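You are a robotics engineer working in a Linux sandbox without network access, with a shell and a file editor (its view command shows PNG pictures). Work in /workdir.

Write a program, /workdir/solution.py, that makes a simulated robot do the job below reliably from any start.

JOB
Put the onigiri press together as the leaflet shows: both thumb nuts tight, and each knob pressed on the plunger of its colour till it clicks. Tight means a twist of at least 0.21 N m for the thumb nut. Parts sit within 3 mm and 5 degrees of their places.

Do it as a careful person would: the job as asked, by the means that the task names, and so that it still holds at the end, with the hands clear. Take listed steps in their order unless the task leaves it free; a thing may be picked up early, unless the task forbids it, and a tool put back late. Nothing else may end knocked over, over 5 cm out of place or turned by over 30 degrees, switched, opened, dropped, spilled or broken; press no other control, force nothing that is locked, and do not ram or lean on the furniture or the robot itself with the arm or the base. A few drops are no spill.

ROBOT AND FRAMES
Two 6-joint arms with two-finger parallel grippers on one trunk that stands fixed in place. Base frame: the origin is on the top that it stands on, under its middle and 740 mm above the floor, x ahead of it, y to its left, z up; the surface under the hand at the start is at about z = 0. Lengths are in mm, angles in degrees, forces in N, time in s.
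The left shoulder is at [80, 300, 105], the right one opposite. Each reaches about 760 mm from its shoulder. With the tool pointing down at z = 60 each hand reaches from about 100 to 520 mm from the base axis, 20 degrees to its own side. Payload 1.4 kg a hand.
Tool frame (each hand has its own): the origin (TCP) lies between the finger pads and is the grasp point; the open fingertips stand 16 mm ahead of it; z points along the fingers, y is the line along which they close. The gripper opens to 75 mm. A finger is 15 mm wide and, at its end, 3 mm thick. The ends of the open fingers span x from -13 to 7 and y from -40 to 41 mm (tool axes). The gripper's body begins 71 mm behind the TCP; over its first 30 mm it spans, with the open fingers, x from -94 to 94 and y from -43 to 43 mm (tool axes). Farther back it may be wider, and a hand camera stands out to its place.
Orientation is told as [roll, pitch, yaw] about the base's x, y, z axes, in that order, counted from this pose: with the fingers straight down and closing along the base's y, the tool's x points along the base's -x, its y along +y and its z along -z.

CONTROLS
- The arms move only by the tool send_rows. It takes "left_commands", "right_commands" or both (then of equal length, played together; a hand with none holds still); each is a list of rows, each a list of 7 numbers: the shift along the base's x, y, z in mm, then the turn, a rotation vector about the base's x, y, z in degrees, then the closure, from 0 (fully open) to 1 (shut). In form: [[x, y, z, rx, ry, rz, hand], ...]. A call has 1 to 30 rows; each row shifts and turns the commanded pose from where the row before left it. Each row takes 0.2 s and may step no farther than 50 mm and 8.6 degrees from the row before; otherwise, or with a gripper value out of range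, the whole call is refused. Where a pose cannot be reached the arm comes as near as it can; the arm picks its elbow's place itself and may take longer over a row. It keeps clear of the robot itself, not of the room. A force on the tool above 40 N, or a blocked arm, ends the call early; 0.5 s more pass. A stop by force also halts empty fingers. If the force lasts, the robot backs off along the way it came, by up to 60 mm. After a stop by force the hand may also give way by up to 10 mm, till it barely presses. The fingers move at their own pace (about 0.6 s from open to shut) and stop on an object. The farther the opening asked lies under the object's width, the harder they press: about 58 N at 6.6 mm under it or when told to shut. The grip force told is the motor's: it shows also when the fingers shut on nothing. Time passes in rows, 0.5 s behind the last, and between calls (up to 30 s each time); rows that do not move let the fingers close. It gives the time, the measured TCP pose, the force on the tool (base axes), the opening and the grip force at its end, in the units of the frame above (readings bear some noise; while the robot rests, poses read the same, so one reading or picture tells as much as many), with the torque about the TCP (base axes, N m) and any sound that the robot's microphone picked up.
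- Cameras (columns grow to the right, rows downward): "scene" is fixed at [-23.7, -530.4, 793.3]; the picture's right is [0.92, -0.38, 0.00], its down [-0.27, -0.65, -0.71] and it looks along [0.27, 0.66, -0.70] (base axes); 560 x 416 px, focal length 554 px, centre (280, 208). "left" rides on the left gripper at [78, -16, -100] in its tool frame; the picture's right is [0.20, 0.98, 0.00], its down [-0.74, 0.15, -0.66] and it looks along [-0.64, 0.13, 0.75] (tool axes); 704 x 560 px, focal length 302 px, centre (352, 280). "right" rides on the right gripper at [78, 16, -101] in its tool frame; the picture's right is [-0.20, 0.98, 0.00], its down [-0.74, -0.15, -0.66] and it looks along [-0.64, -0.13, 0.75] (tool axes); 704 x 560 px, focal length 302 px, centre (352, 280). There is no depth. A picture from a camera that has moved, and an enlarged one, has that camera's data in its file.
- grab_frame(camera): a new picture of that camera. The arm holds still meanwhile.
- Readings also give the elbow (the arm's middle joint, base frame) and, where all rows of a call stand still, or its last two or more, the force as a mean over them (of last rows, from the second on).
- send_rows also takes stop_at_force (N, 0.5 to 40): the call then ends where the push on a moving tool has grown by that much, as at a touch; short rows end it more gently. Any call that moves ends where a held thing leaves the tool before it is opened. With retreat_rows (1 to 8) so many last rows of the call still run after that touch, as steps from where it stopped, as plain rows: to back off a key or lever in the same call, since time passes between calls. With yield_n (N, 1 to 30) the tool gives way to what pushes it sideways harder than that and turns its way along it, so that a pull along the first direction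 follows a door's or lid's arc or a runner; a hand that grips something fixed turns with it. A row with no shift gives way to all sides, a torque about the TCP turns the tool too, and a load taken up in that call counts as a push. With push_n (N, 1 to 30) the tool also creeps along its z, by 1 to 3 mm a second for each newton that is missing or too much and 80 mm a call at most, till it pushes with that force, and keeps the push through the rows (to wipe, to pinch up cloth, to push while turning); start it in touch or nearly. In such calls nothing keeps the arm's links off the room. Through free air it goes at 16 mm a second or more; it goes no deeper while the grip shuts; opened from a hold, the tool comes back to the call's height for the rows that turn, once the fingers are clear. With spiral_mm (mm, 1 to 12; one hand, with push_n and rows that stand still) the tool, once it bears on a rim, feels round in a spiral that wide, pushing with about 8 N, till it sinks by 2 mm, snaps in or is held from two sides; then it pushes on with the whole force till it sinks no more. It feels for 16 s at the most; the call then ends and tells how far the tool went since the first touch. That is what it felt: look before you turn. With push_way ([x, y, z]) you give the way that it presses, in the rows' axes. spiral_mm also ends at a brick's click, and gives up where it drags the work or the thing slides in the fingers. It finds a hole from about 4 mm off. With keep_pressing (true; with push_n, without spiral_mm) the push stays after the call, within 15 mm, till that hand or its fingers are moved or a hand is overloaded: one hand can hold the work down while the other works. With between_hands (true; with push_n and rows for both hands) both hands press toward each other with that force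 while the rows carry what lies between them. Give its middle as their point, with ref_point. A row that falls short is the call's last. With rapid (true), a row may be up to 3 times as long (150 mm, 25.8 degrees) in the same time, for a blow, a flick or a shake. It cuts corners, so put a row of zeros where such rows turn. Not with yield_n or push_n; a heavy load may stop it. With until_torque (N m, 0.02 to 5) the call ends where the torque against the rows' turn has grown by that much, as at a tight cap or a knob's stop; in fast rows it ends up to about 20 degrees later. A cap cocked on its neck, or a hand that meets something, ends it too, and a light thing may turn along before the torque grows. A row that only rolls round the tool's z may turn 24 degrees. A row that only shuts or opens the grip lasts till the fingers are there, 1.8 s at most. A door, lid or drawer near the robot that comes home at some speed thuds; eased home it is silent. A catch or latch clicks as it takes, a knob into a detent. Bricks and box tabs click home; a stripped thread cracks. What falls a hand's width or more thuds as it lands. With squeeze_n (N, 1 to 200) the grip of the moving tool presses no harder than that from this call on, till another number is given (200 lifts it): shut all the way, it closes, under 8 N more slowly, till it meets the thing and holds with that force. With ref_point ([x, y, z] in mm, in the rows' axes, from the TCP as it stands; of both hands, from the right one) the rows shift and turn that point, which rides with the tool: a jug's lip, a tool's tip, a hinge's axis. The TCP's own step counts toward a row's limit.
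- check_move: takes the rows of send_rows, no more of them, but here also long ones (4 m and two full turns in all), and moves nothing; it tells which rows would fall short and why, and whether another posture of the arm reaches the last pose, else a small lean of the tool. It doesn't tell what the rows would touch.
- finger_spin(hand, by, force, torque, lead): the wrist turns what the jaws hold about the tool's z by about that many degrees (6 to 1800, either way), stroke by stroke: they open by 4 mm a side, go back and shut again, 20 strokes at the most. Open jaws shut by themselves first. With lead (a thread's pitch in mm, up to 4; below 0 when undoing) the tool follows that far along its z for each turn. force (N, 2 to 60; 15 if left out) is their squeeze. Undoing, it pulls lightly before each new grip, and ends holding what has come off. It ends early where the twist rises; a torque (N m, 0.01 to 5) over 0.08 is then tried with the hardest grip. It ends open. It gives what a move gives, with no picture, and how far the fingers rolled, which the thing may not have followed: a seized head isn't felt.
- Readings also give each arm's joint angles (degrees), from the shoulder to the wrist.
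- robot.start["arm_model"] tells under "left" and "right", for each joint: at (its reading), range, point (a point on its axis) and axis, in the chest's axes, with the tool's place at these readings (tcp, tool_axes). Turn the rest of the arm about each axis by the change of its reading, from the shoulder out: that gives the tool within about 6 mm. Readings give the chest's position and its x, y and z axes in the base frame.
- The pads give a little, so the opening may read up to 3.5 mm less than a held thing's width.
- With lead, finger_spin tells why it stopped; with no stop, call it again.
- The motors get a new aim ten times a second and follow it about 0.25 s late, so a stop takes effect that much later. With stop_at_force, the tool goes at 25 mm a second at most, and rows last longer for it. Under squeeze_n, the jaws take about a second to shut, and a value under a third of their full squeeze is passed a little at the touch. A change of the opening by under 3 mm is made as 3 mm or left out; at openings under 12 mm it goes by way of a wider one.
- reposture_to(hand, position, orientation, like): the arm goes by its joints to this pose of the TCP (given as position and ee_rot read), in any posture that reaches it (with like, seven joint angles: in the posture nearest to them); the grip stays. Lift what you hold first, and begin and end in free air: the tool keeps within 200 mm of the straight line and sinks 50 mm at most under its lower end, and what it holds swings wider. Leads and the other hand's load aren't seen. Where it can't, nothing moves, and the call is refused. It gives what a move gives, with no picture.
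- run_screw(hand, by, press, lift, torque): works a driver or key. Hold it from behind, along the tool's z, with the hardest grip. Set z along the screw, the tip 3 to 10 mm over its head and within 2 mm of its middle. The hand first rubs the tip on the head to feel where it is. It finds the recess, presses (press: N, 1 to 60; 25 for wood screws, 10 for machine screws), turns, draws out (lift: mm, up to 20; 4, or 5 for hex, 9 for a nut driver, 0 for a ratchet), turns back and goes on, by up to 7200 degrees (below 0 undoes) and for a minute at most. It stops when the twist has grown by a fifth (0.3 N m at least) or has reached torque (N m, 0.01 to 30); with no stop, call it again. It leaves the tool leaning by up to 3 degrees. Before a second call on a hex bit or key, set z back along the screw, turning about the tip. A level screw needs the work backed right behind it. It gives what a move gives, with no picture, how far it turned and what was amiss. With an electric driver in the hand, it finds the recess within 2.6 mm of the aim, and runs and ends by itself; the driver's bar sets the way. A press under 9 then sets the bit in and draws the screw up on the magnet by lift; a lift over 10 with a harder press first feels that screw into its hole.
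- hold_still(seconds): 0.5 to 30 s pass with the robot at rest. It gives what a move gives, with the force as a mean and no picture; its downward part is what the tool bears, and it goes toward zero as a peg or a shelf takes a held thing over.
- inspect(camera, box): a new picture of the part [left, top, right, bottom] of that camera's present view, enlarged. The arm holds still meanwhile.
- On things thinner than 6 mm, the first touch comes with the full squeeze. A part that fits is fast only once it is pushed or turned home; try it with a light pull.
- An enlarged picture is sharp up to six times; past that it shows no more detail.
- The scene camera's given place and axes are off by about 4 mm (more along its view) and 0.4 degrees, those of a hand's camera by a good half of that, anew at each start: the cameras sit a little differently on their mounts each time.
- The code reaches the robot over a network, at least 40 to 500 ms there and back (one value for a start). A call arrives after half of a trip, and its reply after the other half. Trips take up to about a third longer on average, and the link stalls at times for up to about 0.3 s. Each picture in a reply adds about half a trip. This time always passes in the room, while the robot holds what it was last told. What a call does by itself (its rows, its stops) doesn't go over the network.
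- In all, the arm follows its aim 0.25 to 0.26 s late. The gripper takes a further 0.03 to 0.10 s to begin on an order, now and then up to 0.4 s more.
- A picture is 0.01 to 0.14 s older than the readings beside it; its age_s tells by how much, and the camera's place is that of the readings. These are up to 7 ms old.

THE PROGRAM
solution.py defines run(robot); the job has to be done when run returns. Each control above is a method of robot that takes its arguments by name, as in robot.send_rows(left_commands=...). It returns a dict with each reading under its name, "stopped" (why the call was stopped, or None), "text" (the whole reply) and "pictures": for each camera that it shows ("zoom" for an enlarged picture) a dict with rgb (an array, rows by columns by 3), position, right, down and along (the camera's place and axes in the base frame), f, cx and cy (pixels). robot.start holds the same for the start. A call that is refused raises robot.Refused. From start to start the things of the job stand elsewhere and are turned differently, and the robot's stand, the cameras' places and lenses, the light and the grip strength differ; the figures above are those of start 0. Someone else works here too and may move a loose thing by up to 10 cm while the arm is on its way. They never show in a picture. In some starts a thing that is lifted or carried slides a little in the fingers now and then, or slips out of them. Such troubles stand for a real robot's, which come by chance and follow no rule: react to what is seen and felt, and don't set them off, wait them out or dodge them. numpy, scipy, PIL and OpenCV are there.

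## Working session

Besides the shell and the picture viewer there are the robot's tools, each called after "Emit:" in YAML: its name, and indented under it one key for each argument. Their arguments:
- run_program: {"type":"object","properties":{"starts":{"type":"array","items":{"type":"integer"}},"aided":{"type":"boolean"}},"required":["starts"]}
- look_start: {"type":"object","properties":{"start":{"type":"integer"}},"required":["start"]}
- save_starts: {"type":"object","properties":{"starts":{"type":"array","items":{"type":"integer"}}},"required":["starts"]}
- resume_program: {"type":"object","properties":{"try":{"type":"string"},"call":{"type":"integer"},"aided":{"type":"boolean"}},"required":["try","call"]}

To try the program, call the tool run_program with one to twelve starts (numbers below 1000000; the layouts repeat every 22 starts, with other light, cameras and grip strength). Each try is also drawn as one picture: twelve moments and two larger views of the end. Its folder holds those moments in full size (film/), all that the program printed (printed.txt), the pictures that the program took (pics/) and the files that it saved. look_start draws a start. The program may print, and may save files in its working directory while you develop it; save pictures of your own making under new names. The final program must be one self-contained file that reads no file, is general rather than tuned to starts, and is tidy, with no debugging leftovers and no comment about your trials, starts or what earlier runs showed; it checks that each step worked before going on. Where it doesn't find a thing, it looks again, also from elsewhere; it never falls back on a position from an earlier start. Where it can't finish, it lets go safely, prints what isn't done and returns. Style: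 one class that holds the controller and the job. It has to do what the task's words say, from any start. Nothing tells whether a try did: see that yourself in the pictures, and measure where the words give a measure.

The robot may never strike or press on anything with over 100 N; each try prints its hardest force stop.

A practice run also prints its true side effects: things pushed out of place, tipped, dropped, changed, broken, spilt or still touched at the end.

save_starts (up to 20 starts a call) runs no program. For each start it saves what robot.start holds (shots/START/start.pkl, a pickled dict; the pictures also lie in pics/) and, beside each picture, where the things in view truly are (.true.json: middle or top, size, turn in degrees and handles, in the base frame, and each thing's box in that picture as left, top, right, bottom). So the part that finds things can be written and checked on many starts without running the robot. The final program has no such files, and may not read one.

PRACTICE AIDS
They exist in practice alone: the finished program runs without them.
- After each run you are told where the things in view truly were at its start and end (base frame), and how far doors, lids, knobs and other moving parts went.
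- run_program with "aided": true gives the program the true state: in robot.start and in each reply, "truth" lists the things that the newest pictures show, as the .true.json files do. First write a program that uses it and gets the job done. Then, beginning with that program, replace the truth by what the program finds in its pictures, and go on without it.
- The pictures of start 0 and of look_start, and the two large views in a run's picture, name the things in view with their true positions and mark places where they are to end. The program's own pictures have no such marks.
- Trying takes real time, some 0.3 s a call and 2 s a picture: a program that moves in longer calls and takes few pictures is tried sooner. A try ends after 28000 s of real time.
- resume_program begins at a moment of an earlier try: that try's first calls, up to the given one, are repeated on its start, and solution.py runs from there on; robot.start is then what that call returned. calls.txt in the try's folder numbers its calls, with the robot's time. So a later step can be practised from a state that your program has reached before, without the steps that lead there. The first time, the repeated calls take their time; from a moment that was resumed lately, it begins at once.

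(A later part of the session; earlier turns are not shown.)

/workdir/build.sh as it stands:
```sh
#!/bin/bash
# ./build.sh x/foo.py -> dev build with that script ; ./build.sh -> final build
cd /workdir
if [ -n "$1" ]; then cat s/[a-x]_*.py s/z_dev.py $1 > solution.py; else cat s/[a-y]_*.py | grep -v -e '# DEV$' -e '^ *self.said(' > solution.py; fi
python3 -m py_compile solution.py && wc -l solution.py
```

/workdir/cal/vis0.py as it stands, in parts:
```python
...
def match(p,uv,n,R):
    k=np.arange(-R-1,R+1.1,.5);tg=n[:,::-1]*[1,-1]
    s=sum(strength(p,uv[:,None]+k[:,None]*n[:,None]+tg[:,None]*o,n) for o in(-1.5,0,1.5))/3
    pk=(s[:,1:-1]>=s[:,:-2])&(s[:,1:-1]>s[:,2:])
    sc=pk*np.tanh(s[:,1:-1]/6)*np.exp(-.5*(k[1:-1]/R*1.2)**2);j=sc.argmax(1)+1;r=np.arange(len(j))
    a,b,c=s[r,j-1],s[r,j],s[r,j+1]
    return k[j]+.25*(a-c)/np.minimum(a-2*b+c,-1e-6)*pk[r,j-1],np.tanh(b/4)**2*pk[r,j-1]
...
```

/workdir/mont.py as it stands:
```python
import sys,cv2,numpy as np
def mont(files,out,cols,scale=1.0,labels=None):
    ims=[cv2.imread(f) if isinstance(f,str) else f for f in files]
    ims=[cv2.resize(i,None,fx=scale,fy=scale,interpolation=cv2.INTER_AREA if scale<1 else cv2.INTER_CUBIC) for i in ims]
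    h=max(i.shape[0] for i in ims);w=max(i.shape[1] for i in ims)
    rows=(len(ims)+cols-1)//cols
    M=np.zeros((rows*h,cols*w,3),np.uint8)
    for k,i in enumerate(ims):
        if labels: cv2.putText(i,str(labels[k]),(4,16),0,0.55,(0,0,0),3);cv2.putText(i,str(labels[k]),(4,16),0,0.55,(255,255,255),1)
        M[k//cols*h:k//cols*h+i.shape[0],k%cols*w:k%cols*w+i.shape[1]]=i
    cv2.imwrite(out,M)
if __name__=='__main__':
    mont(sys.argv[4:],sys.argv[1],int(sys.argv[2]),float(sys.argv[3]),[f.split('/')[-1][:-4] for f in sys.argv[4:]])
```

View /tmp/m419.png

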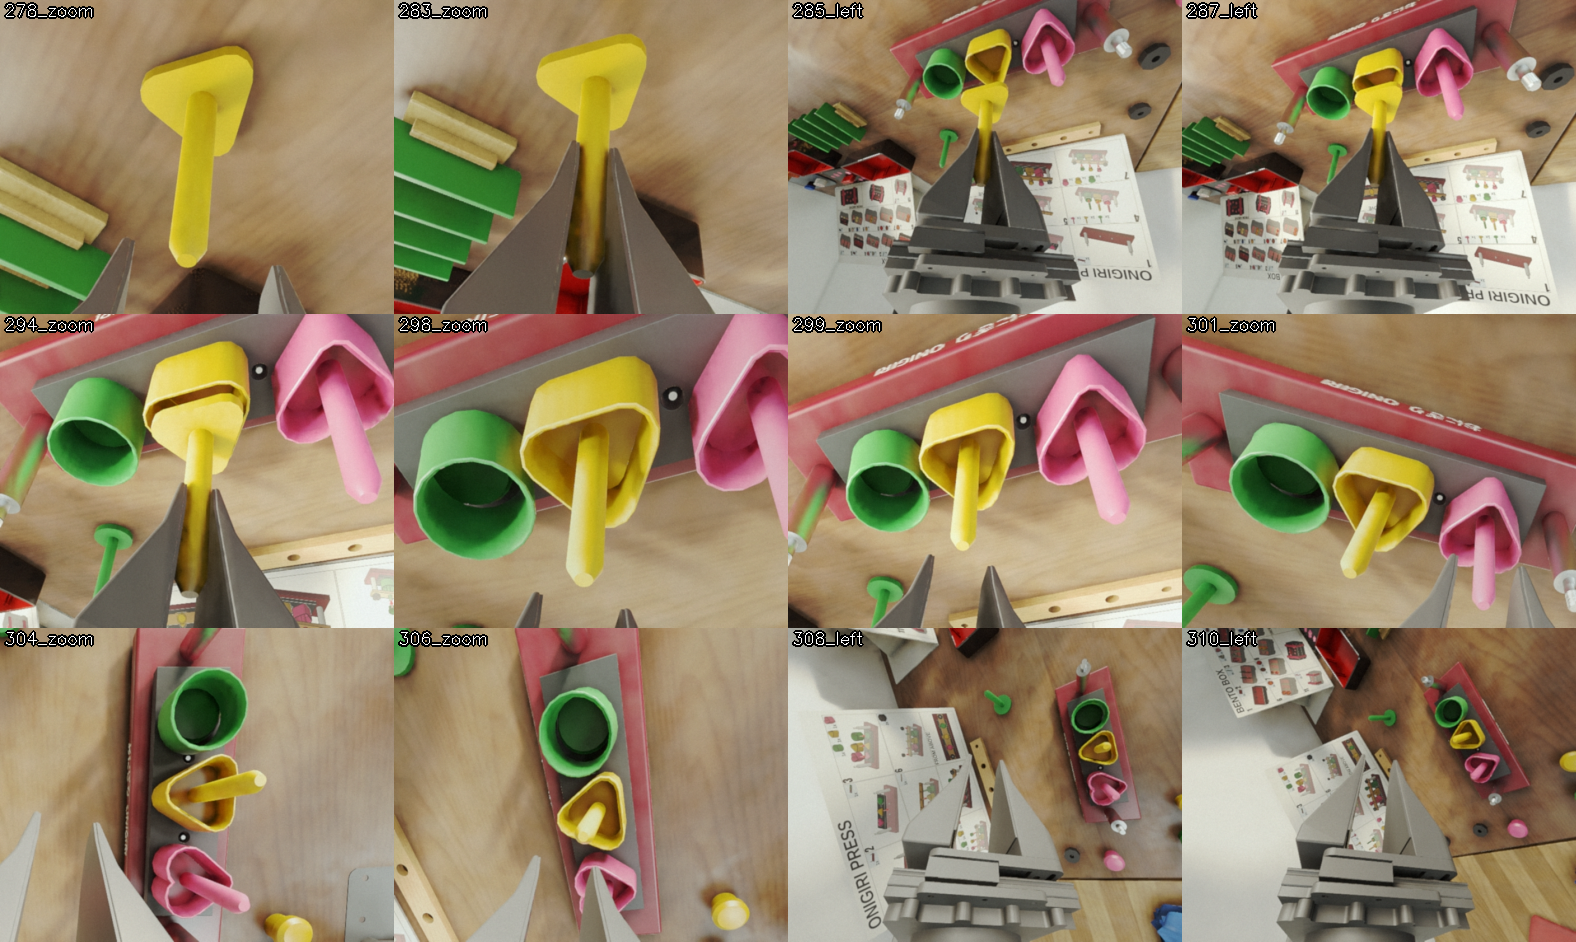

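```bash
cd /workdir; python3 - <<'E'
import json,glob,os
from mont import mont
calls=[l.split() for l in open('runs/052_start419/calls.txt')]
pic=[c for c in calls if c[3] in('grab_frame','inspect')]
files=sorted(f for f in glob.glob('runs/052_start419/pics/*.png') if not os.path.basename(f).startswith('000'))
files.sort(key=lambda f:int(os.path.basename(f).split('_')[0]))
L=[(int(c[0]),float(c[1]),f) for c,f in zip(pic,files)]
print([(a,b,os.path.basename(f)[:-4]) for a,b,f in L if 240<b<295])
print([(a,b,os.path.basename(f)[:-4]) for a,b,f in L if 1380<b<1720])
s=[x for x in L if 255<x[1]<292][-8:]
mont([x[2] for x in s],'/tmp/m419.png',4,0.56,['%d %.0fs'%x[:2] for x in s])
E
```

```text
[(171, 245.7, '199_zoom'), (177, 251.9, '205_zoom'), (181, 258.0, '210_zoom'), (183, 262.7, '212_left'), (185, 264.9, '214_zoom'), (194, 276.9, '224_zoom'), (196, 281.5, '226_left'), (198, 283.9, '228_left'), (204, 290.4, '235_zoom'), (206, 292.2, '237_zoom')]
[(683, 1380.7, '741_zoom'), (685, 1384.8, '744_left'), (687, 1386.7, '746_zoom'), (693, 1396.2, '752_zoom'), (695, 1399.9, '754_left'), (697, 1402.2, '756_left'), (703, 1408.7, '762_zoom'), (707, 1416.8, '766_zoom'), (709, 1421.2, '768_left'), (711, 1423.6, '770_zoom'), (717, 1429.7, '776_zoom'), (722, 1436.2, '781_zoom'), (724, 1441.3, '783_left'), (726, 1443.3, '785_left'), (732, 1449.7, '791_zoom'), (737, 1457.8, '797_zoom'), (739, 1462.9, '799_left'), (741, 1465.3, '801_zoom'), (746, 1472.5, '806_zoom'), (749, 1476.0, '809_left'), (752, 1478.5, '812_left'), (758, 1485.2, '818_zoom'), (761, 1488.1, '821_zoom'), (769, 1504.0, '829_left'), (774, 1509.2, '834_zoom'), (778, 1515.3, '838_zoom'), (781, 1521.7, '841_zoom'), (784, 1525.2, '844_zoom'), (789, 1535.7, '850_zoom'), (795, 1547.3, '856_zoom'), (800, 1557.9, '861_zoom'), (806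, 1569.5, '867_zoom'), (811, 1580.2, '872_zoom'), (816, 1590.7, '877_zoom'), (821, 1601.7, '882_zoom'), (826, 1612.2, '887_zoom'), (831, 1622.6, '893_zoom'), (836, 1633.5, '898_zoom'), (841, 1644.0, '903_zoom'), (847, 1655.7, '909_zoom'), (857, 1671.5, '919_zoom'), (859, 1675.8, '921_left'), (861, 1678.1, '923_zoom'), (868, 1687.5, '930_zoom'), (870, 1692.8, '932_left'), (872, 1694.7, '934_left'), (878, 1701.3, '940_zoom'), (882, 1706.7, '945_zoom'), (884, 1711.8, '947_zoom'), (887, 1715.3, '950_zoom')]
```

View /tmp/m419.png

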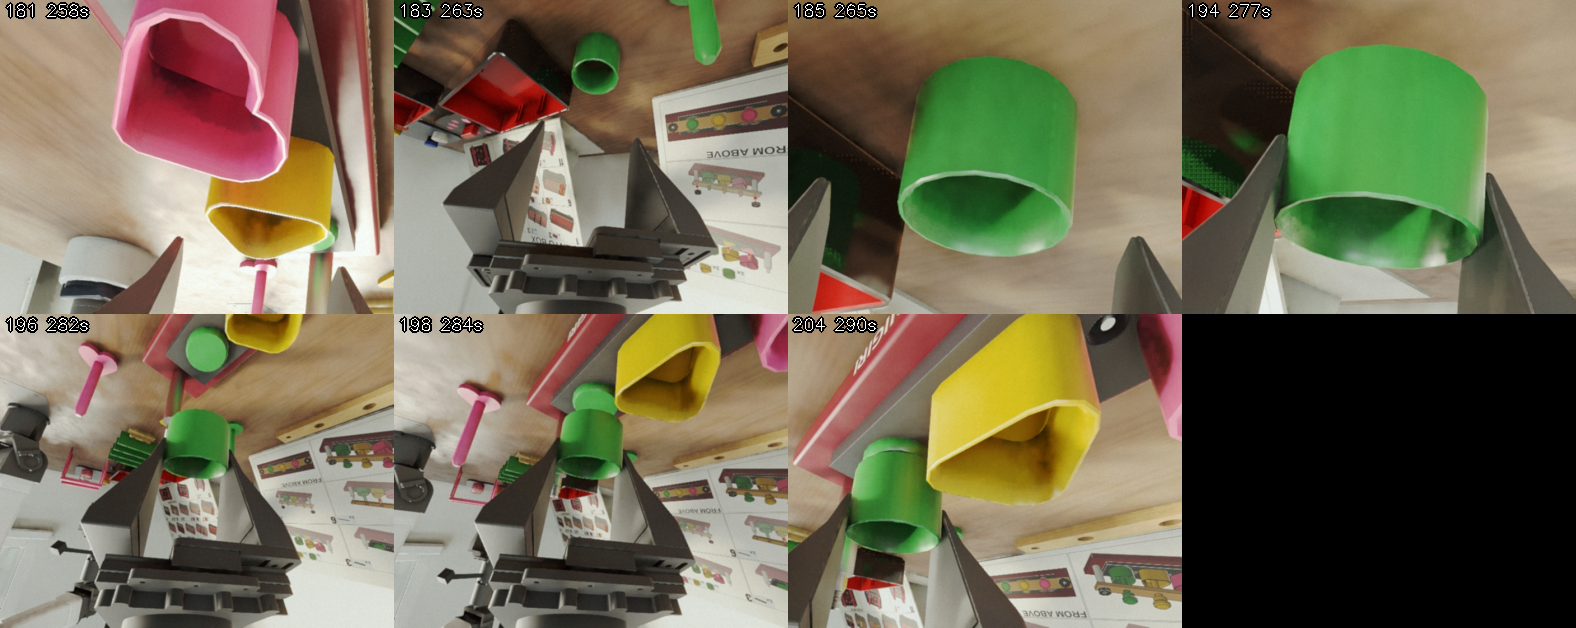

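```bash
cd /workdir; cat > pics_of.py <<'E'
import glob,os
def listing(d):
    calls=[l.split() for l in open(d+'/calls.txt')]
    pic=[c for c in calls if c[3] in('grab_frame','inspect')]
    files=[f for f in glob.glob(d+'/pics/*.png') if not os.path.basename(f).startswith('000')]
    files.sort(key=lambda f:int(os.path.basename(f).split('_')[0]))
    return [(int(c[0]),float(c[1]),f) for c,f in zip(pic,files)]
E
python3 - <<'E'
from pics_of import listing
from mont import mont
L=listing('runs/052_start419')
s=[x for x in L if 291<x[1]<341][:4]+[x for x in L if 1340<x[1]<1420][-12:]
mont([x[2] for x in s],'/tmp/m419.png',4,0.5,['%d %.0fs'%x[:2] for x in s])
E
```

```text
(no output)
```

View /tmp/m419.png

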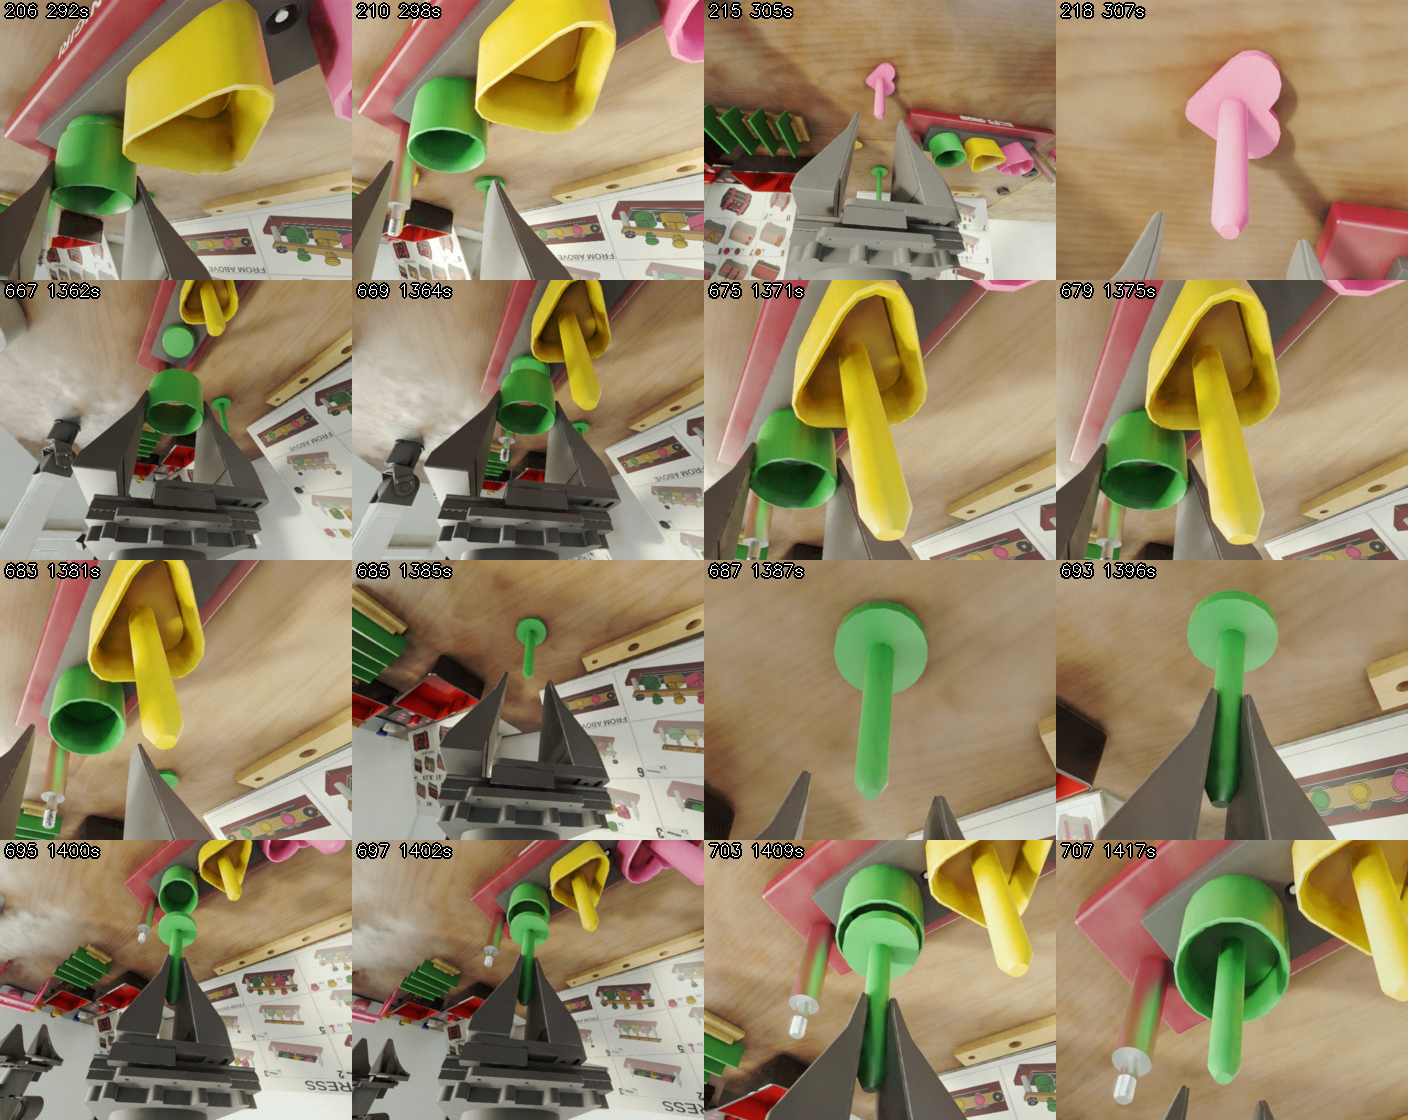

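```bash
cd /workdir; cat go.sh sm.sh dr.sh; cat s/z_dev.py | head -120
```

```text
#!/bin/bash
# ./go.sh [RUN/checkpoint] -> dev build of the full job
cd /workdir; ./build.sh x/full.py >/dev/null; echo "FROM = '$1'" >> solution.py
[ -n "$1" ] && grep "CHECKPOINT ${1#*/} " runs/${1%/*}/log.txt | tail -1
#!/bin/bash
# ./sm.sh N : summary of the last N runs
cd /workdir; for d in $(ls -d runs/*/ | tail -$1); do echo "== $d $(grep -c DONE $d/log.txt) done, $(grep -E 'DONE|FAILED' $d/log.txt | tail -1)"; grep -E -e "MISHAP|FAILED|Error|survey [0-9]|   < " $d/log.txt | grep -v -e "heard: snap$" -e "torque grew" | cut -c1-${2:-220} | head -${3:-14}; done
#!/bin/bash
# ./dr.sh N : summary of the last N drop-test runs
cd /workdir; for d in $(ls -d runs/*/ | tail -$1); do echo "== $d $(grep -c DONE $d/log.txt) done"; grep -E "DROPPED|FOUND|MISHAP|MOVED|put_down|Error" $d/log.txt | grep -v "Error('dropped" | sed -e 's/RuntimeError//; s/array//; s/| .*//; s/  */ /g' | cut -c1-${2:-130} | awk '{k=$0; sub(/^[^]]*\]/,"",k)} k!=l{print} {l=k}' | head -${3:-24}; done

# ---------------------------------------------------------------- DEV ONLY
import time, pickle, os, traceback
np.set_printoptions(precision=2, suppress=True, linewidth=200)
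class Spy:
    def __init__(s, robot): s.r = robot; s.start = robot.start; s.Refused = robot.Refused; s.n = 0; s.t = 0; s.last = None
    def __getattr__(s, name):
        def call(**k):
            s.n += 1; r = getattr(s.r, name)(**k); s.t = r.get('time_s', s.t); s.last = r
            if r.get('truth'): s.truth = r['truth']
            if name not in ('grab_frame', 'inspect'):
                t = r['text']; extra = [l for l in t.splitlines() if not l.startswith(('left_', 'right_', 'time_s', 'chest', 'left joints', 'right joints'))]
                if (extra or r.get('stopped')) and name != 'check_move': LOG('   <', name, r.get('stopped'), ' | '.join(l for l in extra if not l.startswith('stopped'))[:300])
            return r
        return call
T0 = time.time(); LOGF = open('log.txt', 'w'); SPY = []
def LOG(*a):
    print(f'[{SPY[0].n} t{SPY[0].t:.0f}]' if SPY else '', *a, file=LOGF, flush=True)
def six(T): return np.r_[T[:3, 3], rotation_vector(T[:3, :3])]
class Dev(PressAssembler):
    npic = 0
    def __init__(s, robot):
        SPY.append(Spy(robot)); s.notes = []; super().__init__(SPY[0])
    def note(s, view, part, fit, contrast=None):
        if fit is not None: s.notes.append((part, fit, contrast))
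    def look(s, *a, **k):
        s.notes = []; t0 = time.process_time(); fits = super().look(*a, **k)
        if s.view is not None:
            im = s.view.rgb[..., ::-1].copy()
            for part, fit, contrast in s.notes:
                if contrast is None or fit.good:
                    for (u, v), e in zip(pixels(s.view, place(fit.pose, fit.points)), fit.errors):
                        cv2.circle(im, (int(u * 8 - 4), int(v * 8 - 4)), 7, ((255, 0, 0) if fit.fair else (0, 0, 255)) if abs(e) < 1.2 else (0, 0, 0), -1, cv2.LINE_AA, 3)
            cv2.imwrite(f'fit{SPY[0].n:04d}.jpg', im)
        LOG(f'  look x{(s.view.f if s.view else 0) / s.lens.f:.1f} {time.process_time() - t0:.1f}s', '; '.join(
            f"{''.join(w[:3] for w in p.name.split())}{'' if c is None else '?'}{'' if f.good else '~' if f.fair else '!'} q{f.quality:.2f} v{f.share:.1f}" + (f' s{f.surprise:.0f}' if getattr(f, 'surprise', 0) > 6 else '') + (f' c{f.colour:.1f}' if f.colour < .6 else '')
            for p, f, c in s.notes if (c is None and f.share > .25) or f.good))
        return fits
    def state(s):
        for p in s.parts.values():
            if p.pose is not None: LOG('    ', p.name, 'sure' if p.sure else 'hint', six(s.where(p)))
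        LOG('    errors', s.errors, 'cam', gap(s.mount, s.camera.pose))
    def mishap(s, t):
        LOG('MISHAP', repr(t), '|', ' < '.join(f'{f.name}:{f.lineno}' for f in traceback.extract_tb(t.__traceback__)[::-1]))
    def finished(s, part):
        if part and s.done(part): LOG('DONE', part.name, 'wall', round(time.time() - T0)); s.checkpoint(part.name.replace(' ', '_'))
    def dump(s, part, spot, views, close):
        pickle.dump(dict(part=part.name, spot=spot, close=[{**vars(v), 'cache': {}} for v in close], views=[{**vars(v), 'cache': {}, 'evidence': np.float16(v.evidence)} for v in views], truth=vars(SPY[0]).get('truth')), open('examine%d.pkl' % SPY[0].n, 'wb'))
    def said(s, *w): LOG(*[round(float(x), 2) if isinstance(x, (float, np.floating)) else x for x in w])
    def checkpoint(s, name):
        LOG('CHECKPOINT', name, 'call', SPY[0].n)
        pickle.dump((SPY[0].n, {k: v for k, v in vars(s).items() if k not in ('robot', 'notes', 'view')}), open(name + '.pkl', 'wb'))
    @classmethod
    def restore(cls, robot, path):
        s = cls.__new__(cls); SPY.append(Spy(robot)); SPY[0].n, d = pickle.load(open('/workdir/runs/' + path + '.pkl', 'rb'))
        vars(s).update(d); s.robot = SPY[0]; s.notes = []
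        for p in s.parts.values(): vars(p).setdefault('fast', False); vars(p).setdefault('absence', 0); vars(p).setdefault('doubts', 0)
        vars(s).setdefault('snapped', False); vars(s).setdefault('halt', None); vars(s).setdefault('work_area', np.float32([[100,0],[500,0],[500,400],[100,400]]))
        return s
```

```bash
cd /workdir; ./go.sh; wc -l solution.py; cat x/full.py
```

```text
2407 solution.py
class Full(Dev):
    def begin(s):
        super().begin(); LOG('survey', len(s.known()), len(s.visited)); s.checkpoint('survey')
def run(robot):
    a = Full(robot) if not FROM else Full.restore(robot, FROM)
    try:
        a.assemble(); a.leave()
        print('END', [p.name for p in a.steps() if not a.done(p)], 'cpu', round(time.process_time()))
    except Exception:
        LOG(traceback.format_exc()); a.checkpoint('error'); print('CRASH')
    a.state()
```

Emit:
run_program:
  starts: [419]
  aided: false

```text
start 419: the program ran to its end; ended at 1070 s after 695 calls; force stops 0; side effects: none; picture: runs/053_start419/film.png
truly, at the start (base frame, mm): onigiri press base middle [256.0, 129.0, 57.0], turned -94.0 degrees; mould plate middle [404.0, 135.0, 9.0], turned -88.0 degrees; heart ring middle [110.0, 169.0, 18.0], turned 117.0 degrees; heart plunger middle [163.0, -55.0, 45.0], turned 8.0 degrees; triangle ring middle [93.0, 37.0, 18.0], turned 11.0 degrees; triangle plunger middle [296.0, -105.0, 45.0], turned 114.0 degrees; round ring middle [429.0, -131.0, 18.0], turned 81.0 degrees; round plunger middle [398.0, -35.0, 45.0], turned 71.0 degrees; guide bar middle [489.0, 144.0, 6.0], turned 91.0 degrees; pink knob middle [282.0, 338.0, 15.0], turned 60.0 degrees; yellow knob middle [160.0, 252.0, 15.0], turned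 -112.0 degrees; green knob middle [170.0, 311.0, 15.0], turned 162.0 degrees; thumb nut middle [351.0, 325.0, 9.0], turned 0.0 degrees; thumb nut middle [454.0, 333.0, 9.0], turned 32.0 degrees; upper bento tier middle [405.0, -265.0, 26.0], turned -87.0 degrees; green divider middle [270.0, -285.0, 25.0], turned -90.0 degrees
truly, at the end (base frame, mm): onigiri press base middle [256.0, 129.0, 57.0], turned -94.0 degrees; mould plate middle [256.0, 129.0, 29.0], turned -94.0 degrees; heart ring middle [261.0, 192.0, 49.0], turned -94.0 degrees; heart plunger middle [261.0, 191.0, 82.0], turned -94.0 degrees; triangle ring middle [254.0, 132.0, 49.0], turned 25.0 degrees; triangle plunger middle [255.0, 125.0, 82.0], turned 146.0 degrees; round ring middle [251.0, 66.0, 49.0], turned 63.0 degrees; round plunger middle [252.0, 66.0, 82.0], turned 65.0 degrees; guide bar middle [257.0, 129.0, 97.0], turned 86.0 degrees; pink knob middle [261.0, 191.0, 128.0], turned 18.0 degrees; yellow knob middle [257.0, 128.0, 128.0], turned 66.0 degrees; green knob middle [252.0, 66.0, 128.0], turned -56.0 degrees; thumb nut middle [265.0, 245.0, 111.0], turned -27.0 degrees; thumb nut middle [247.0, 13.0, 111.0], turned -69.0 degrees; pink band middle [190.0, -440.0, 50.0], turned -90.0 degrees; bento box middle [320.0, -475.0, 23.0], turned -90.0 degrees
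END ['round plunger'] cpu 67
```

```bash
cd /workdir; cp final_v1.py solution.py; L=runs/053_start419/log.txt; grep -E "DONE|MISHAP|confirm" $L | cut -c1-150 | head -50; echo; grep -n -o -E "^\[[0-9]+ t[0-9]+\]|rou(rin|plu|)[~!?]* q[0-9.]+ v[0-9.]+( s[0-9]+)?( c[0-9.]+)?" $L | awk -F: '{a[$1]=a[$1]" "$2} END{for(k in a) print k, a[k]}' | sort -n | grep "rou" | cut -d' ' -f3- | sed -n '20,200p' | awk 'NR%2==1' | cut -c1-90 | head -70
```

```text
[55 t107] confirm mould plate True [ 0.15 -0.63  0.86  0.11  0.19 -0.03]
[55 t107] DONE mould plate wall 119
[145 t211] confirm heart ring True [-0.14  0.27  0.71  0.11 -0.17 -0.38]
[145 t211] DONE heart ring wall 227
[168 t243] confirm triangle ring True [ 0.15 -0.53 -0.09  0.17 -0.12  0.04]
[168 t243] DONE triangle ring wall 264
[194 t280] confirm round ring True [ 0.57 -0.14  0.19 -0.42 -0.54 -0.  ]
[194 t280] DONE round ring wall 303
[225 t323] confirm heart plunger True [-0.18  1.36  1.07 -0.04 -0.19  0.49]
[225 t323] DONE heart plunger wall 353
[257 t369] confirm triangle plunger True [-0.25 -0.85  0.56 -0.4  -0.35  0.08]
[257 t369] DONE triangle plunger wall 403
[279 t402] confirm round plunger True [-0.62  0.09  0.37 -0.16 -0.52 -0.  ]
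[279 t402] DONE round plunger wall 441
[321 t465] confirm guide bar True [-0.3  -0.42  0.75  0.04  0.09  0.03]
[321 t465] DONE guide bar wall 531
[345 t498] confirm first thumb nut True [ 0.45  0.09 -0.86 -0.12 -0.17 -0.  ]
[431 t662] confirm first thumb nut True [ 0.    0.04  0.27 -0.15 -0.03 -0.  ]
[431 t662] DONE first thumb nut wall 864
[455 t696] confirm second thumb nut True [-0.32  0.48 -0.74  0.31 -0.08  0.  ]
[550 t869] confirm second thumb nut True [-0.71 -0.64  0.25  0.12 -0.    0.  ]
[550 t869] DONE second thumb nut wall 1192
[599 t929] confirm pink knob True [ 0.36 -0.71 -1.33 -0.1   0.31  0.  ]
[599 t929] DONE pink knob wall 1275
[637 t986] confirm yellow knob True [-0.58  0.37 -1.43  0.26 -0.29  0.  ]
[637 t986] DONE yellow knob wall 1360
[682 t1050] confirm green knob True [-0.73 -0.21 -2.1  -0.31 -0.17 -0.  ]
[682 t1050] DONE green knob wall 1453

[221 t316] rouplu q0.90 v0.7
[236 t342] rourin q0.74 v0.9 rouplu q0.82 v0.9
[241 t348] rourin q0.64 v0.9 rouplu q0.89 v0.7
[253 t360] rourin q0.64 v0.9 rouplu q0.88 v0.6
[259 t372] rouplu q0.83 v1.0
[266 t383] rouplu q0.80 v0.8
[270 t389] rourin q0.66 v0.6 rouplu q0.82 v0.8
[279 t402] rourin q0.57 v0.6 rouplu q0.70 v0.6
[336 t486] rourin q0.76 v0.4 rouplu q0.58 v0.3
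[445 t684] rourin q0.67 v0.4
[460 t704] rourin q0.77 v0.4
[472 t727] rourin q0.72 v0.3
[484 t751] rourin q0.71 v0.3
[498 t777] rourin q0.73 v0.3
[511 t802] rourin q0.70 v0.3
[525 t828] rourin q0.75 v0.3
[538 t852] rourin q0.74 v0.3
[568 t893] rourin q0.86 v0.4 rouplu q0.67 v0.3
[617 t957] rourin q0.67 v0.4 rouplu q0.76 v0.3
[659 t1018] rourin q0.68 v0.3 rouplu! q0.27 v0.3
[666 t1026] rourin q0.55 v0.3
[670 t1030] rourin q0.57 v0.3
[682 t1050] rourin q0.61 v0.3
[690 t1062] rourin q0.81 v0.4
```

```bash
cd /workdir; L=runs/053_start419/log.txt; python3 - <<'E'
import re
for l in open('/workdir/runs/053_start419/log.txt'):
    if ' look ' in l:
        h=l.split(']')[0]+']'
        n=int(h[1:].split()[0])
        f=[x.strip() for x in re.split(r';| \d\.\ds ',l) if x.strip().startswith(('rourin','rouplu')) and re.match(r'rou\w+[!~]',x.strip())]
        if f and n>190: print(h,f)
E
tail -22 $L | cut -c1-260
```

```text
[550 t869] ['rouplu~ q0.49 v0.3']
[659 t1018] ['rouplu! q0.27 v0.3']
[661 t1020] ['rouplu! q0.27 v0.3 c0.6']
[672 t1032] ['rouplu! q0.35 v0.3']
[686 t1057] ['rouplu! q0.28 v0.3']
[685 t1057] lag [-0.06  0.49 -2.08  0.05 -0.57 -0.32]
[686 t1057]   look x1.0 0.3s moupla q0.66 v0.3; guibar q0.71 v0.7; hearin q0.72 v0.5; heaplu q0.65 v0.3; pinkno q0.74 v1.0; tririn q0.85 v0.6; triplu! q0.31 v0.3; yelkno q0.69 v1.0; rourin q0.80 v0.5; rouplu! q0.28 v0.3; grekno q0.66 v1.0; firthunut q0.80 v1.0
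[689 t1062] lag [ 1.51 -3.04 -0.14  0.26  0.16  0.04]
[690 t1062]   look x1.0 0.3s bas q0.56 v0.5; moupla q0.70 v0.3; guibar q0.78 v0.7; hearin q0.75 v0.3; pinkno q0.68 v1.0; tririn q0.76 v0.4; yelkno q0.72 v1.0; rourin q0.81 v0.4; grekno q0.74 v1.0; firthunut q0.78 v0.8; secthunut q0.78 v1.0
[691 t1064] lag [-1.17  1.28 -1.34  0.04  0.13 -0.03]
[692 t1064]   look x1.0 0.3s bas~ q0.47 v0.5; moupla~ q0.46 v0.3; guibar q0.76 v0.6; hearin q0.77 v0.3; pinkno q0.67 v1.0; tririn q0.86 v0.4; yelkno q0.68 v1.0; rourin q0.89 v0.4; grekno q0.77 v1.0; firthunut q0.75 v1.0; secthunut q0.67 v1.0
[695 t1070] lag [ 0.29  1.8  -1.25 -0.17 -0.6   0.16]
[695 t1070]      base sure [258.69 129.24   0.03   0.     0.24 -94.11]
[695 t1070]      mould plate sure [258.57 129.04  20.06  -0.02   0.15 -94.1 ]
[695 t1070]      guide bar sure [259.47 128.57  91.05   0.14  -0.1   85.91]
[695 t1070]      heart ring sure [263.59 191.78  31.05   0.06   0.22 -94.08]
[695 t1070]      heart plunger sure [264.44 191.66  37.43  -0.06   0.25 -93.3 ]
[695 t1070]      pink knob sure [263.67 191.08 112.79   0.12   0.28 -49.03]
[695 t1070]      triangle ring sure [258.95 128.39  31.19  -1.51   2.63  25.41]
[695 t1070]      triangle plunger sure [258.94 128.03  37.24   0.05   0.01  26.43]
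[695 t1070]      yellow knob sure [259.84 127.76 112.32   0.01   0.2  176.24]
[695 t1070]      round ring sure [254.82  65.71  31.08  -0.37   2.82 -18.83]
[695 t1070]      round plunger sure [253.98  66.02  37.     0.06   0.23  -3.93]
[695 t1070]      green knob sure [256.44  65.92 112.13  -0.19   0.36 146.16]
[695 t1070]      first thumb nut sure [267.37 244.74 102.45   0.23  -0.07  18.08]
[695 t1070]      second thumb nut sure [251.55  13.3  101.32  -0.59   0.13 -24.74]
[695 t1070]     errors [-0.05  0.06  0.31 -1.66 -0.59  1.72  0.03  0.02  0.19 -1.42  2.54 -0.34  0.3  -0.54  0.   -0.04 -0.02  0.04  0.01 -0.04 -0.03] cam [ 1.01  2.96  0.09 -0.06 -0.05 -0.06]
```

```bash
cd /workdir; cat > solution.py <<'E'
def run(robot):
    r = robot.grab_frame(camera='left')
    for t in r['truth']:
        if 'round' in str(t) or 'plate' in str(t): print(t)
E
```

```text
(no output)
```

Emit:
resume_program:
  try: "052_start419"
  call: 268
  aided: true

```text
start 419: the program ran to its end; ended at 385 s after 1 calls; force stops 0; side effects: none; picture: runs/054_start419/film.png
truly, at the start (base frame, mm): onigiri press base middle [256.0, 129.0, 57.0], turned -94.0 degrees; mould plate middle [404.0, 135.0, 9.0], turned -88.0 degrees; heart ring middle [110.0, 169.0, 18.0], turned 117.0 degrees; heart plunger middle [163.0, -55.0, 45.0], turned 8.0 degrees; triangle ring middle [93.0, 37.0, 18.0], turned 11.0 degrees; triangle plunger middle [296.0, -105.0, 45.0], turned 114.0 degrees; round ring middle [429.0, -131.0, 18.0], turned 81.0 degrees; round plunger middle [398.0, -35.0, 45.0], turned 71.0 degrees; guide bar middle [489.0, 144.0, 6.0], turned 91.0 degrees; pink knob middle [282.0, 338.0, 15.0], turned 60.0 degrees; yellow knob middle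 [160.0, 252.0, 15.0], turned -112.0 degrees; green knob middle [170.0, 311.0, 15.0], turned 162.0 degrees; thumb nut middle [351.0, 325.0, 9.0], turned 0.0 degrees; thumb nut middle [454.0, 333.0, 9.0], turned 32.0 degrees; upper bento tier middle [405.0, -265.0, 26.0], turned -87.0 degrees; green divider middle [270.0, -285.0, 25.0], turned -90.0 degrees
truly, at the end (base frame, mm): onigiri press base middle [256.0, 129.0, 57.0], turned -94.0 degrees; mould plate middle [257.0, 129.0, 29.0], turned -94.0 degrees; heart ring middle [261.0, 192.0, 49.0], turned -94.0 degrees; heart plunger middle [262.0, 193.0, 82.0], turned -94.0 degrees; triangle ring middle [254.0, 133.0, 49.0], turned 26.0 degrees; triangle plunger middle [253.0, 125.0, 82.0], turned 146.0 degrees; round ring middle [255.0, 73.0, 52.0], turned 79.0 degrees; round plunger middle [398.0, -35.0, 45.0], turned 71.0 degrees; guide bar middle [489.0, 144.0, 6.0], turned 91.0 degrees; pink knob middle [282.0, 338.0, 15.0], turned 60.0 degrees; yellow knob middle [160.0, 252.0, 15.0], turned -112.0 degrees; green knob middle [170.0, 311.0, 15.0], turned 162.0 degrees; thumb nut middle [351.0, 325.0, 9.0], turned 0.0 degrees; pink band middle [190.0, -440.0, 50.0], turned -90.0 degrees; bento box middle [320.0, -475.0, 23.0], turned -90.0 degrees; green divider middle [270.0, -325.0, 25.0], turned -90.0 degrees
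{'name': 'mould plate', 'centre': [257.0, 129.0, 29.0], 'size': [196.0, 56.0, 17.0], 'yaw': -94.0, 'tilt': 0, 'foot_top_z': [20.0, 37.0]}
{'name': 'round ring', 'centre': [255.0, 73.0, 52.0], 'size': [50.0, 50.0, 36.0], 'yaw': 79.0, 'tilt': 8, 'foot_top_z': [30.0, 75.0]}
{'name': 'round plunger', 'centre': [398.0, -35.0, 45.0], 'size': [42.0, 42.0, 90.0], 'yaw': 71.0, 'tilt': 0, 'foot_top_z': [0.0, 90.0]}
```

```bash
cd /workdir; sed -n '194,216p' runs/052_start419/calls.txt | tr '\n' ';'; echo; sed -n '/# -* placing/,$p' s/h_handle.py
```

```text
194 276.9 s inspect;195 281.0 s send_rows;196 281.5 s grab_frame;197 283.6 s send_rows;198 283.9 s grab_frame;199 285.6 s send_rows;200 286.7 s send_rows;201 287.8 s send_rows;202 288.9 s send_rows;203 290.0 s send_rows;204 290.4 s inspect;205 291.8 s send_rows;206 292.2 s inspect;207 294.3 s send_rows;208 295.8 s send_rows;209 297.7 s send_rows;210 298.1 s inspect;211 300.1 s send_rows;212 300.5 s check_move;213 301.0 s check_move;214 304.5 s send_rows;215 304.9 s grab_frame;216 305.6 s check_move;
    # ------------------------------------------------------------ placing

    def lift(self, height):
        """Raises the tool straight up by the height, or as far as it can go."""
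        start = self.where(self.tool)
        poses = [flat(z=z) @ start for z in np.arange(1, height + 1)]
        reach = np.cumprod(self.margins(motor_angles(poses, self.errors)) > 0.7).sum()
        if reach:
            self.glide(poses[reach - 1], 8)

    def carry(self, part, pose):
        """Brings the gripped part to some way over this pose."""
        joints = motor_angles([flat(z=z) @ pose @ inverse(part.pose) for z in (10, 14, 18, 22)], self.errors)
        self.travel(joints[max(np.cumprod(self.margins(joints) > 1).sum() - 1, 0)])
        self.check_hold()

    def line_up(self, part, target, height, tolerance=0.6):
        """Holds the part this high over the pose that target() gives, by pictures of both."""
        before = self.pictures
        for attempt in range(6):
            self.settle(flat(z=height) @ target() @ inverse(part.pose), tolerance)
            self.check_hold()
            self.look(part, *self.under(part))
            if attempt and part.seen <= before and part.doubts < 2 and not self.regain(part):
                part.doubts += 1
                raise Trouble('the %s does not lie right in the fingers' % part.name)
            miss = gap(flat(z=height) @ target(), self.where(part))
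            self.said('line_up', part.name, height, miss, 'hand', six(part.pose))
            if part.seen > before and length(miss[:2]) < 1.3 * tolerance and length(miss[3:]) < 2 * tolerance:
                return
        if length(miss[:2]) > 2.5 or length(miss[3:]) > 3.5:
            raise Trouble('the %s cannot be lined up' % part.name)

    def regain(self, part):
        """Looks for a part that has shifted far between the pads. Tells if it is seen again."""
        hold, best = part.pose, Record(quality=0.55)
        for turn, slide in product(range(-45, 46, 15), (0, 6)):
            part.pose = frame((0, 0, slide), (0, turn, 0)) @ hold
            fit = self.measure(self.view, part, self.slacks(part)[1])
            if fit and fit.good and fit.quality > best.quality:
                best = fit
        part.pose = hold
        if best.quality > 0.55:
            self.assume(part, self.tool, self.camera.pose @ best.pose, self.slacks(part)[0])
        return part.name in self.look(part)

    def lower(self, part, target, radii=(0, 2.5, 4, 0)):
        """Lowers the part onto the target pose and feels round where it catches. Tells if it got there."""
        goal = self.readings_for([flat(z=-3) @ target() @ inverse(part.pose)])[0]
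        goal = frame((self.command - self.tool.reading)[:3, 3] * [1, 1, 0]) @ goal
        for radius in radii:
            if radius:
                caught = flat(z=self.tool.reading[2, 3] - goal[2, 3] - 6) @ goal
                self.send([frame(caught[:3, 3] + [*polar(radius, angle), 0],
                                 flat(yaw=radius / 3 * np.sin(np.radians(2.5 * angle)))[:3, :3] @ goal[:3, :3])
                           for angle in range(0, 721, 45)])
                self.check_hold()
            self.send(straight(self.command, goal, 4), stop_at_force=10)
            self.check_hold()
            miss = (self.where(part) - target())[2, 3]
            self.said('lowered', gap(target(), self.where(part)), self.reply['left_contact_force'], self.reply['stopped'])
            if miss < (2.2 if part.kind in ('ring', 'nut') else 3):
                return True
        return False

    def release(self, part, parent, wider=12):
        """Takes the push off the part and opens the fingers a little."""
        self.attach(part, parent, (0.7, 0.7, 0.7, 1, 1, 1.5))
        push = gap(self.tool.reading, self.command)
        if length(push[:3]) > 4 or length(push[3:]) > 2:
            self.send(straight(self.command, self.tool.reading))
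        self.open_to(min(self.width + wider, 75))

    def withdraw(self, part):
        self.lift(max(self.outline_of(part)[:, 2].max() + 28 - self.where(self.tool)[2, 3], 10))

    def put_down(self, part):
        """Sets the gripped part on a free spot of the table."""
        flip = self.choose_flip(part) if part is self.plate else None
        if flip:
            return self.turn_over(part, flip)
        rest = self.choose_rest(part)
        self.said('put_down', part.name, six(rest), lean(rest))
        self.carry(part, flat(z=2) @ rest)
        self.look()
        self.settle(flat(z=6) @ rest @ inverse(part.pose), 1.5)
        self.lower(part, lambda: rest, [0])
        self.release(part, None)
        self.assume(part, None, settled(part.pose), 3 * ON_TABLE)
        self.withdraw(part)
        part.fallen = lean(part.pose) > 45 or part.fallen and part.kind == 'ring'
        fit = self.look(part).get(part.name)
        if part.fallen or not (fit and fit.good):
            part.fallen = True
            self.lose(part)

    def turn_over(self, plate, flip):
        """Stands the plate on its free end and lays it down right side up."""
        self.said('flip', six(flip.rest), lean(flip.above), lean(flip.arc[-1]))
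        self.travel(motor_angles([flip.above], self.errors)[0])
        self.check_hold()
        for reading in self.readings_for(flat(z=-4) @ flip.arc):
            if not self.send(straight(self.command, reading), squeeze_n=12):
                break
            self.said('arc', gap(self.tool.reading, self.command), self.reply['left_contact_force'], self.reply['left_torque'], self.reply['left_opening'])
        self.closure = closure_for(75)
        self.send([self.command] * 2, squeeze_n=200)
        self.assume(plate, None, flip.rest, 5 * ON_TABLE)
        self.withdraw(plate)
        plate.fallen = True
        self.lose(plate)
```

Emit:
resume_program:
  try: "052_start419"
  call: 210
  aided: true

```text
start 419: the program ran to its end; ended at 299 s after 1 calls; force stops 0; side effects: none; picture: runs/055_start419/film.png
truly, at the start (base frame, mm): onigiri press base middle [256.0, 129.0, 57.0], turned -94.0 degrees; mould plate middle [404.0, 135.0, 9.0], turned -88.0 degrees; heart ring middle [110.0, 169.0, 18.0], turned 117.0 degrees; heart plunger middle [163.0, -55.0, 45.0], turned 8.0 degrees; triangle ring middle [93.0, 37.0, 18.0], turned 11.0 degrees; triangle plunger middle [296.0, -105.0, 45.0], turned 114.0 degrees; round ring middle [429.0, -131.0, 18.0], turned 81.0 degrees; round plunger middle [398.0, -35.0, 45.0], turned 71.0 degrees; guide bar middle [489.0, 144.0, 6.0], turned 91.0 degrees; pink knob middle [282.0, 338.0, 15.0], turned 60.0 degrees; yellow knob middle [160.0, 252.0, 15.0], turned -112.0 degrees; green knob middle [170.0, 311.0, 15.0], turned 162.0 degrees; thumb nut middle [351.0, 325.0, 9.0], turned 0.0 degrees; thumb nut middle [454.0, 333.0, 9.0], turned 32.0 degrees; upper bento tier middle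 [405.0, -265.0, 26.0], turned -87.0 degrees; green divider middle [270.0, -285.0, 25.0], turned -90.0 degrees
truly, at the end (base frame, mm): onigiri press base middle [256.0, 129.0, 57.0], turned -94.0 degrees; mould plate middle [256.0, 129.0, 29.0], turned -94.0 degrees; heart ring middle [261.0, 192.0, 49.0], turned -94.0 degrees; heart plunger middle [163.0, -55.0, 45.0], turned 8.0 degrees; triangle ring middle [254.0, 133.0, 49.0], turned 26.0 degrees; triangle plunger middle [296.0, -105.0, 45.0], turned 114.0 degrees; round ring middle [253.0, 66.0, 49.0], turned 61.0 degrees; round plunger middle [398.0, -35.0, 45.0], turned 71.0 degrees; guide bar middle [489.0, 144.0, 6.0], turned 91.0 degrees; yellow knob middle [160.0, 252.0, 15.0], turned -112.0 degrees; green knob middle [170.0, 311.0, 15.0], turned 162.0 degrees; thumb nut middle [454.0, 333.0, 9.0], turned 32.0 degrees; pink band middle [190.0, -440.0, 50.0], turned -90.0 degrees; bento box middle [320.0, -475.0, 23.0], turned -90.0 degrees; green divider middle [270.0, -325.0, 25.0], turned -90.0 degrees; green divider middle [270.0, -285.0, 25.0], turned -90.0 degrees
{'name': 'mould plate', 'centre': [256.0, 129.0, 29.0], 'size': [196.0, 56.0, 17.0], 'yaw': -94.0, 'tilt': 0, 'foot_top_z': [20.0, 37.0]}
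{'name': 'round ring', 'centre': [253.0, 66.0, 49.0], 'size': [50.0, 50.0, 36.0], 'yaw': 61.0, 'tilt': 0, 'foot_top_z': [31.0, 67.0]}
{'name': 'round plunger', 'centre': [398.0, -35.0, 45.0], 'size': [42.0, 42.0, 90.0], 'yaw': 71.0, 'tilt': 0, 'foot_top_z': [0.0, 90.0]}
```

```bash
cd /workdir; sed -n '210,268p' runs/052_start419/calls.txt | awk '{printf "%s:%s:%s ", $1,$2,substr($4,1,4)} END{print ""}'; python3 - <<'E'
from pics_of import listing
from mont import mont
L=listing('runs/052_start419')
s=[x for x in L if 210<=x[0]<=251]
print(len(s))
mont([x[2] for x in s],'/tmp/m419.png',4,0.56,['%d %.0fs'%x[:2] for x in s])
E
```

```text
210:298.1:insp 211:300.1:send 212:300.5:chec 213:301.0:chec 214:304.5:send 215:304.9:grab 216:305.6:chec 217:306.9:send 218:307.3:insp 219:310.8:send 220:311.9:send 221:313.0:send 222:314.1:send 223:315.5:send 224:317.2:send 225:317.6:insp 226:318.6:chec 227:323.3:send 228:323.7:grab 229:325.6:send 230:326.0:grab 231:327.6:send 232:328.7:send 233:329.8:send 234:330.9:send 235:332.0:send 236:332.4:insp 237:335.6:send 238:337.1:send 239:339.6:send 240:340.0:insp 241:343.6:send 242:344.0:grab 243:345.5:send 244:346.0:insp 245:349.6:send 246:350.8:send 247:352.3:send 248:354.0:send 249:354.4:insp 250:358.0:send 251:358.4:grab 252:360.4:send 253:360.9:grab 254:362.6:send 255:363.7:send 256:364.8:send 257:365.9:send 258:367.1:send 259:367.5:insp 260:370.8:send 261:372.3:send 262:375.1:send 263:375.5:insp 264:376.3:insp 265:379.1:send 266:379.5:insp 267:384.1:send 268:384.5:insp 
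12
```

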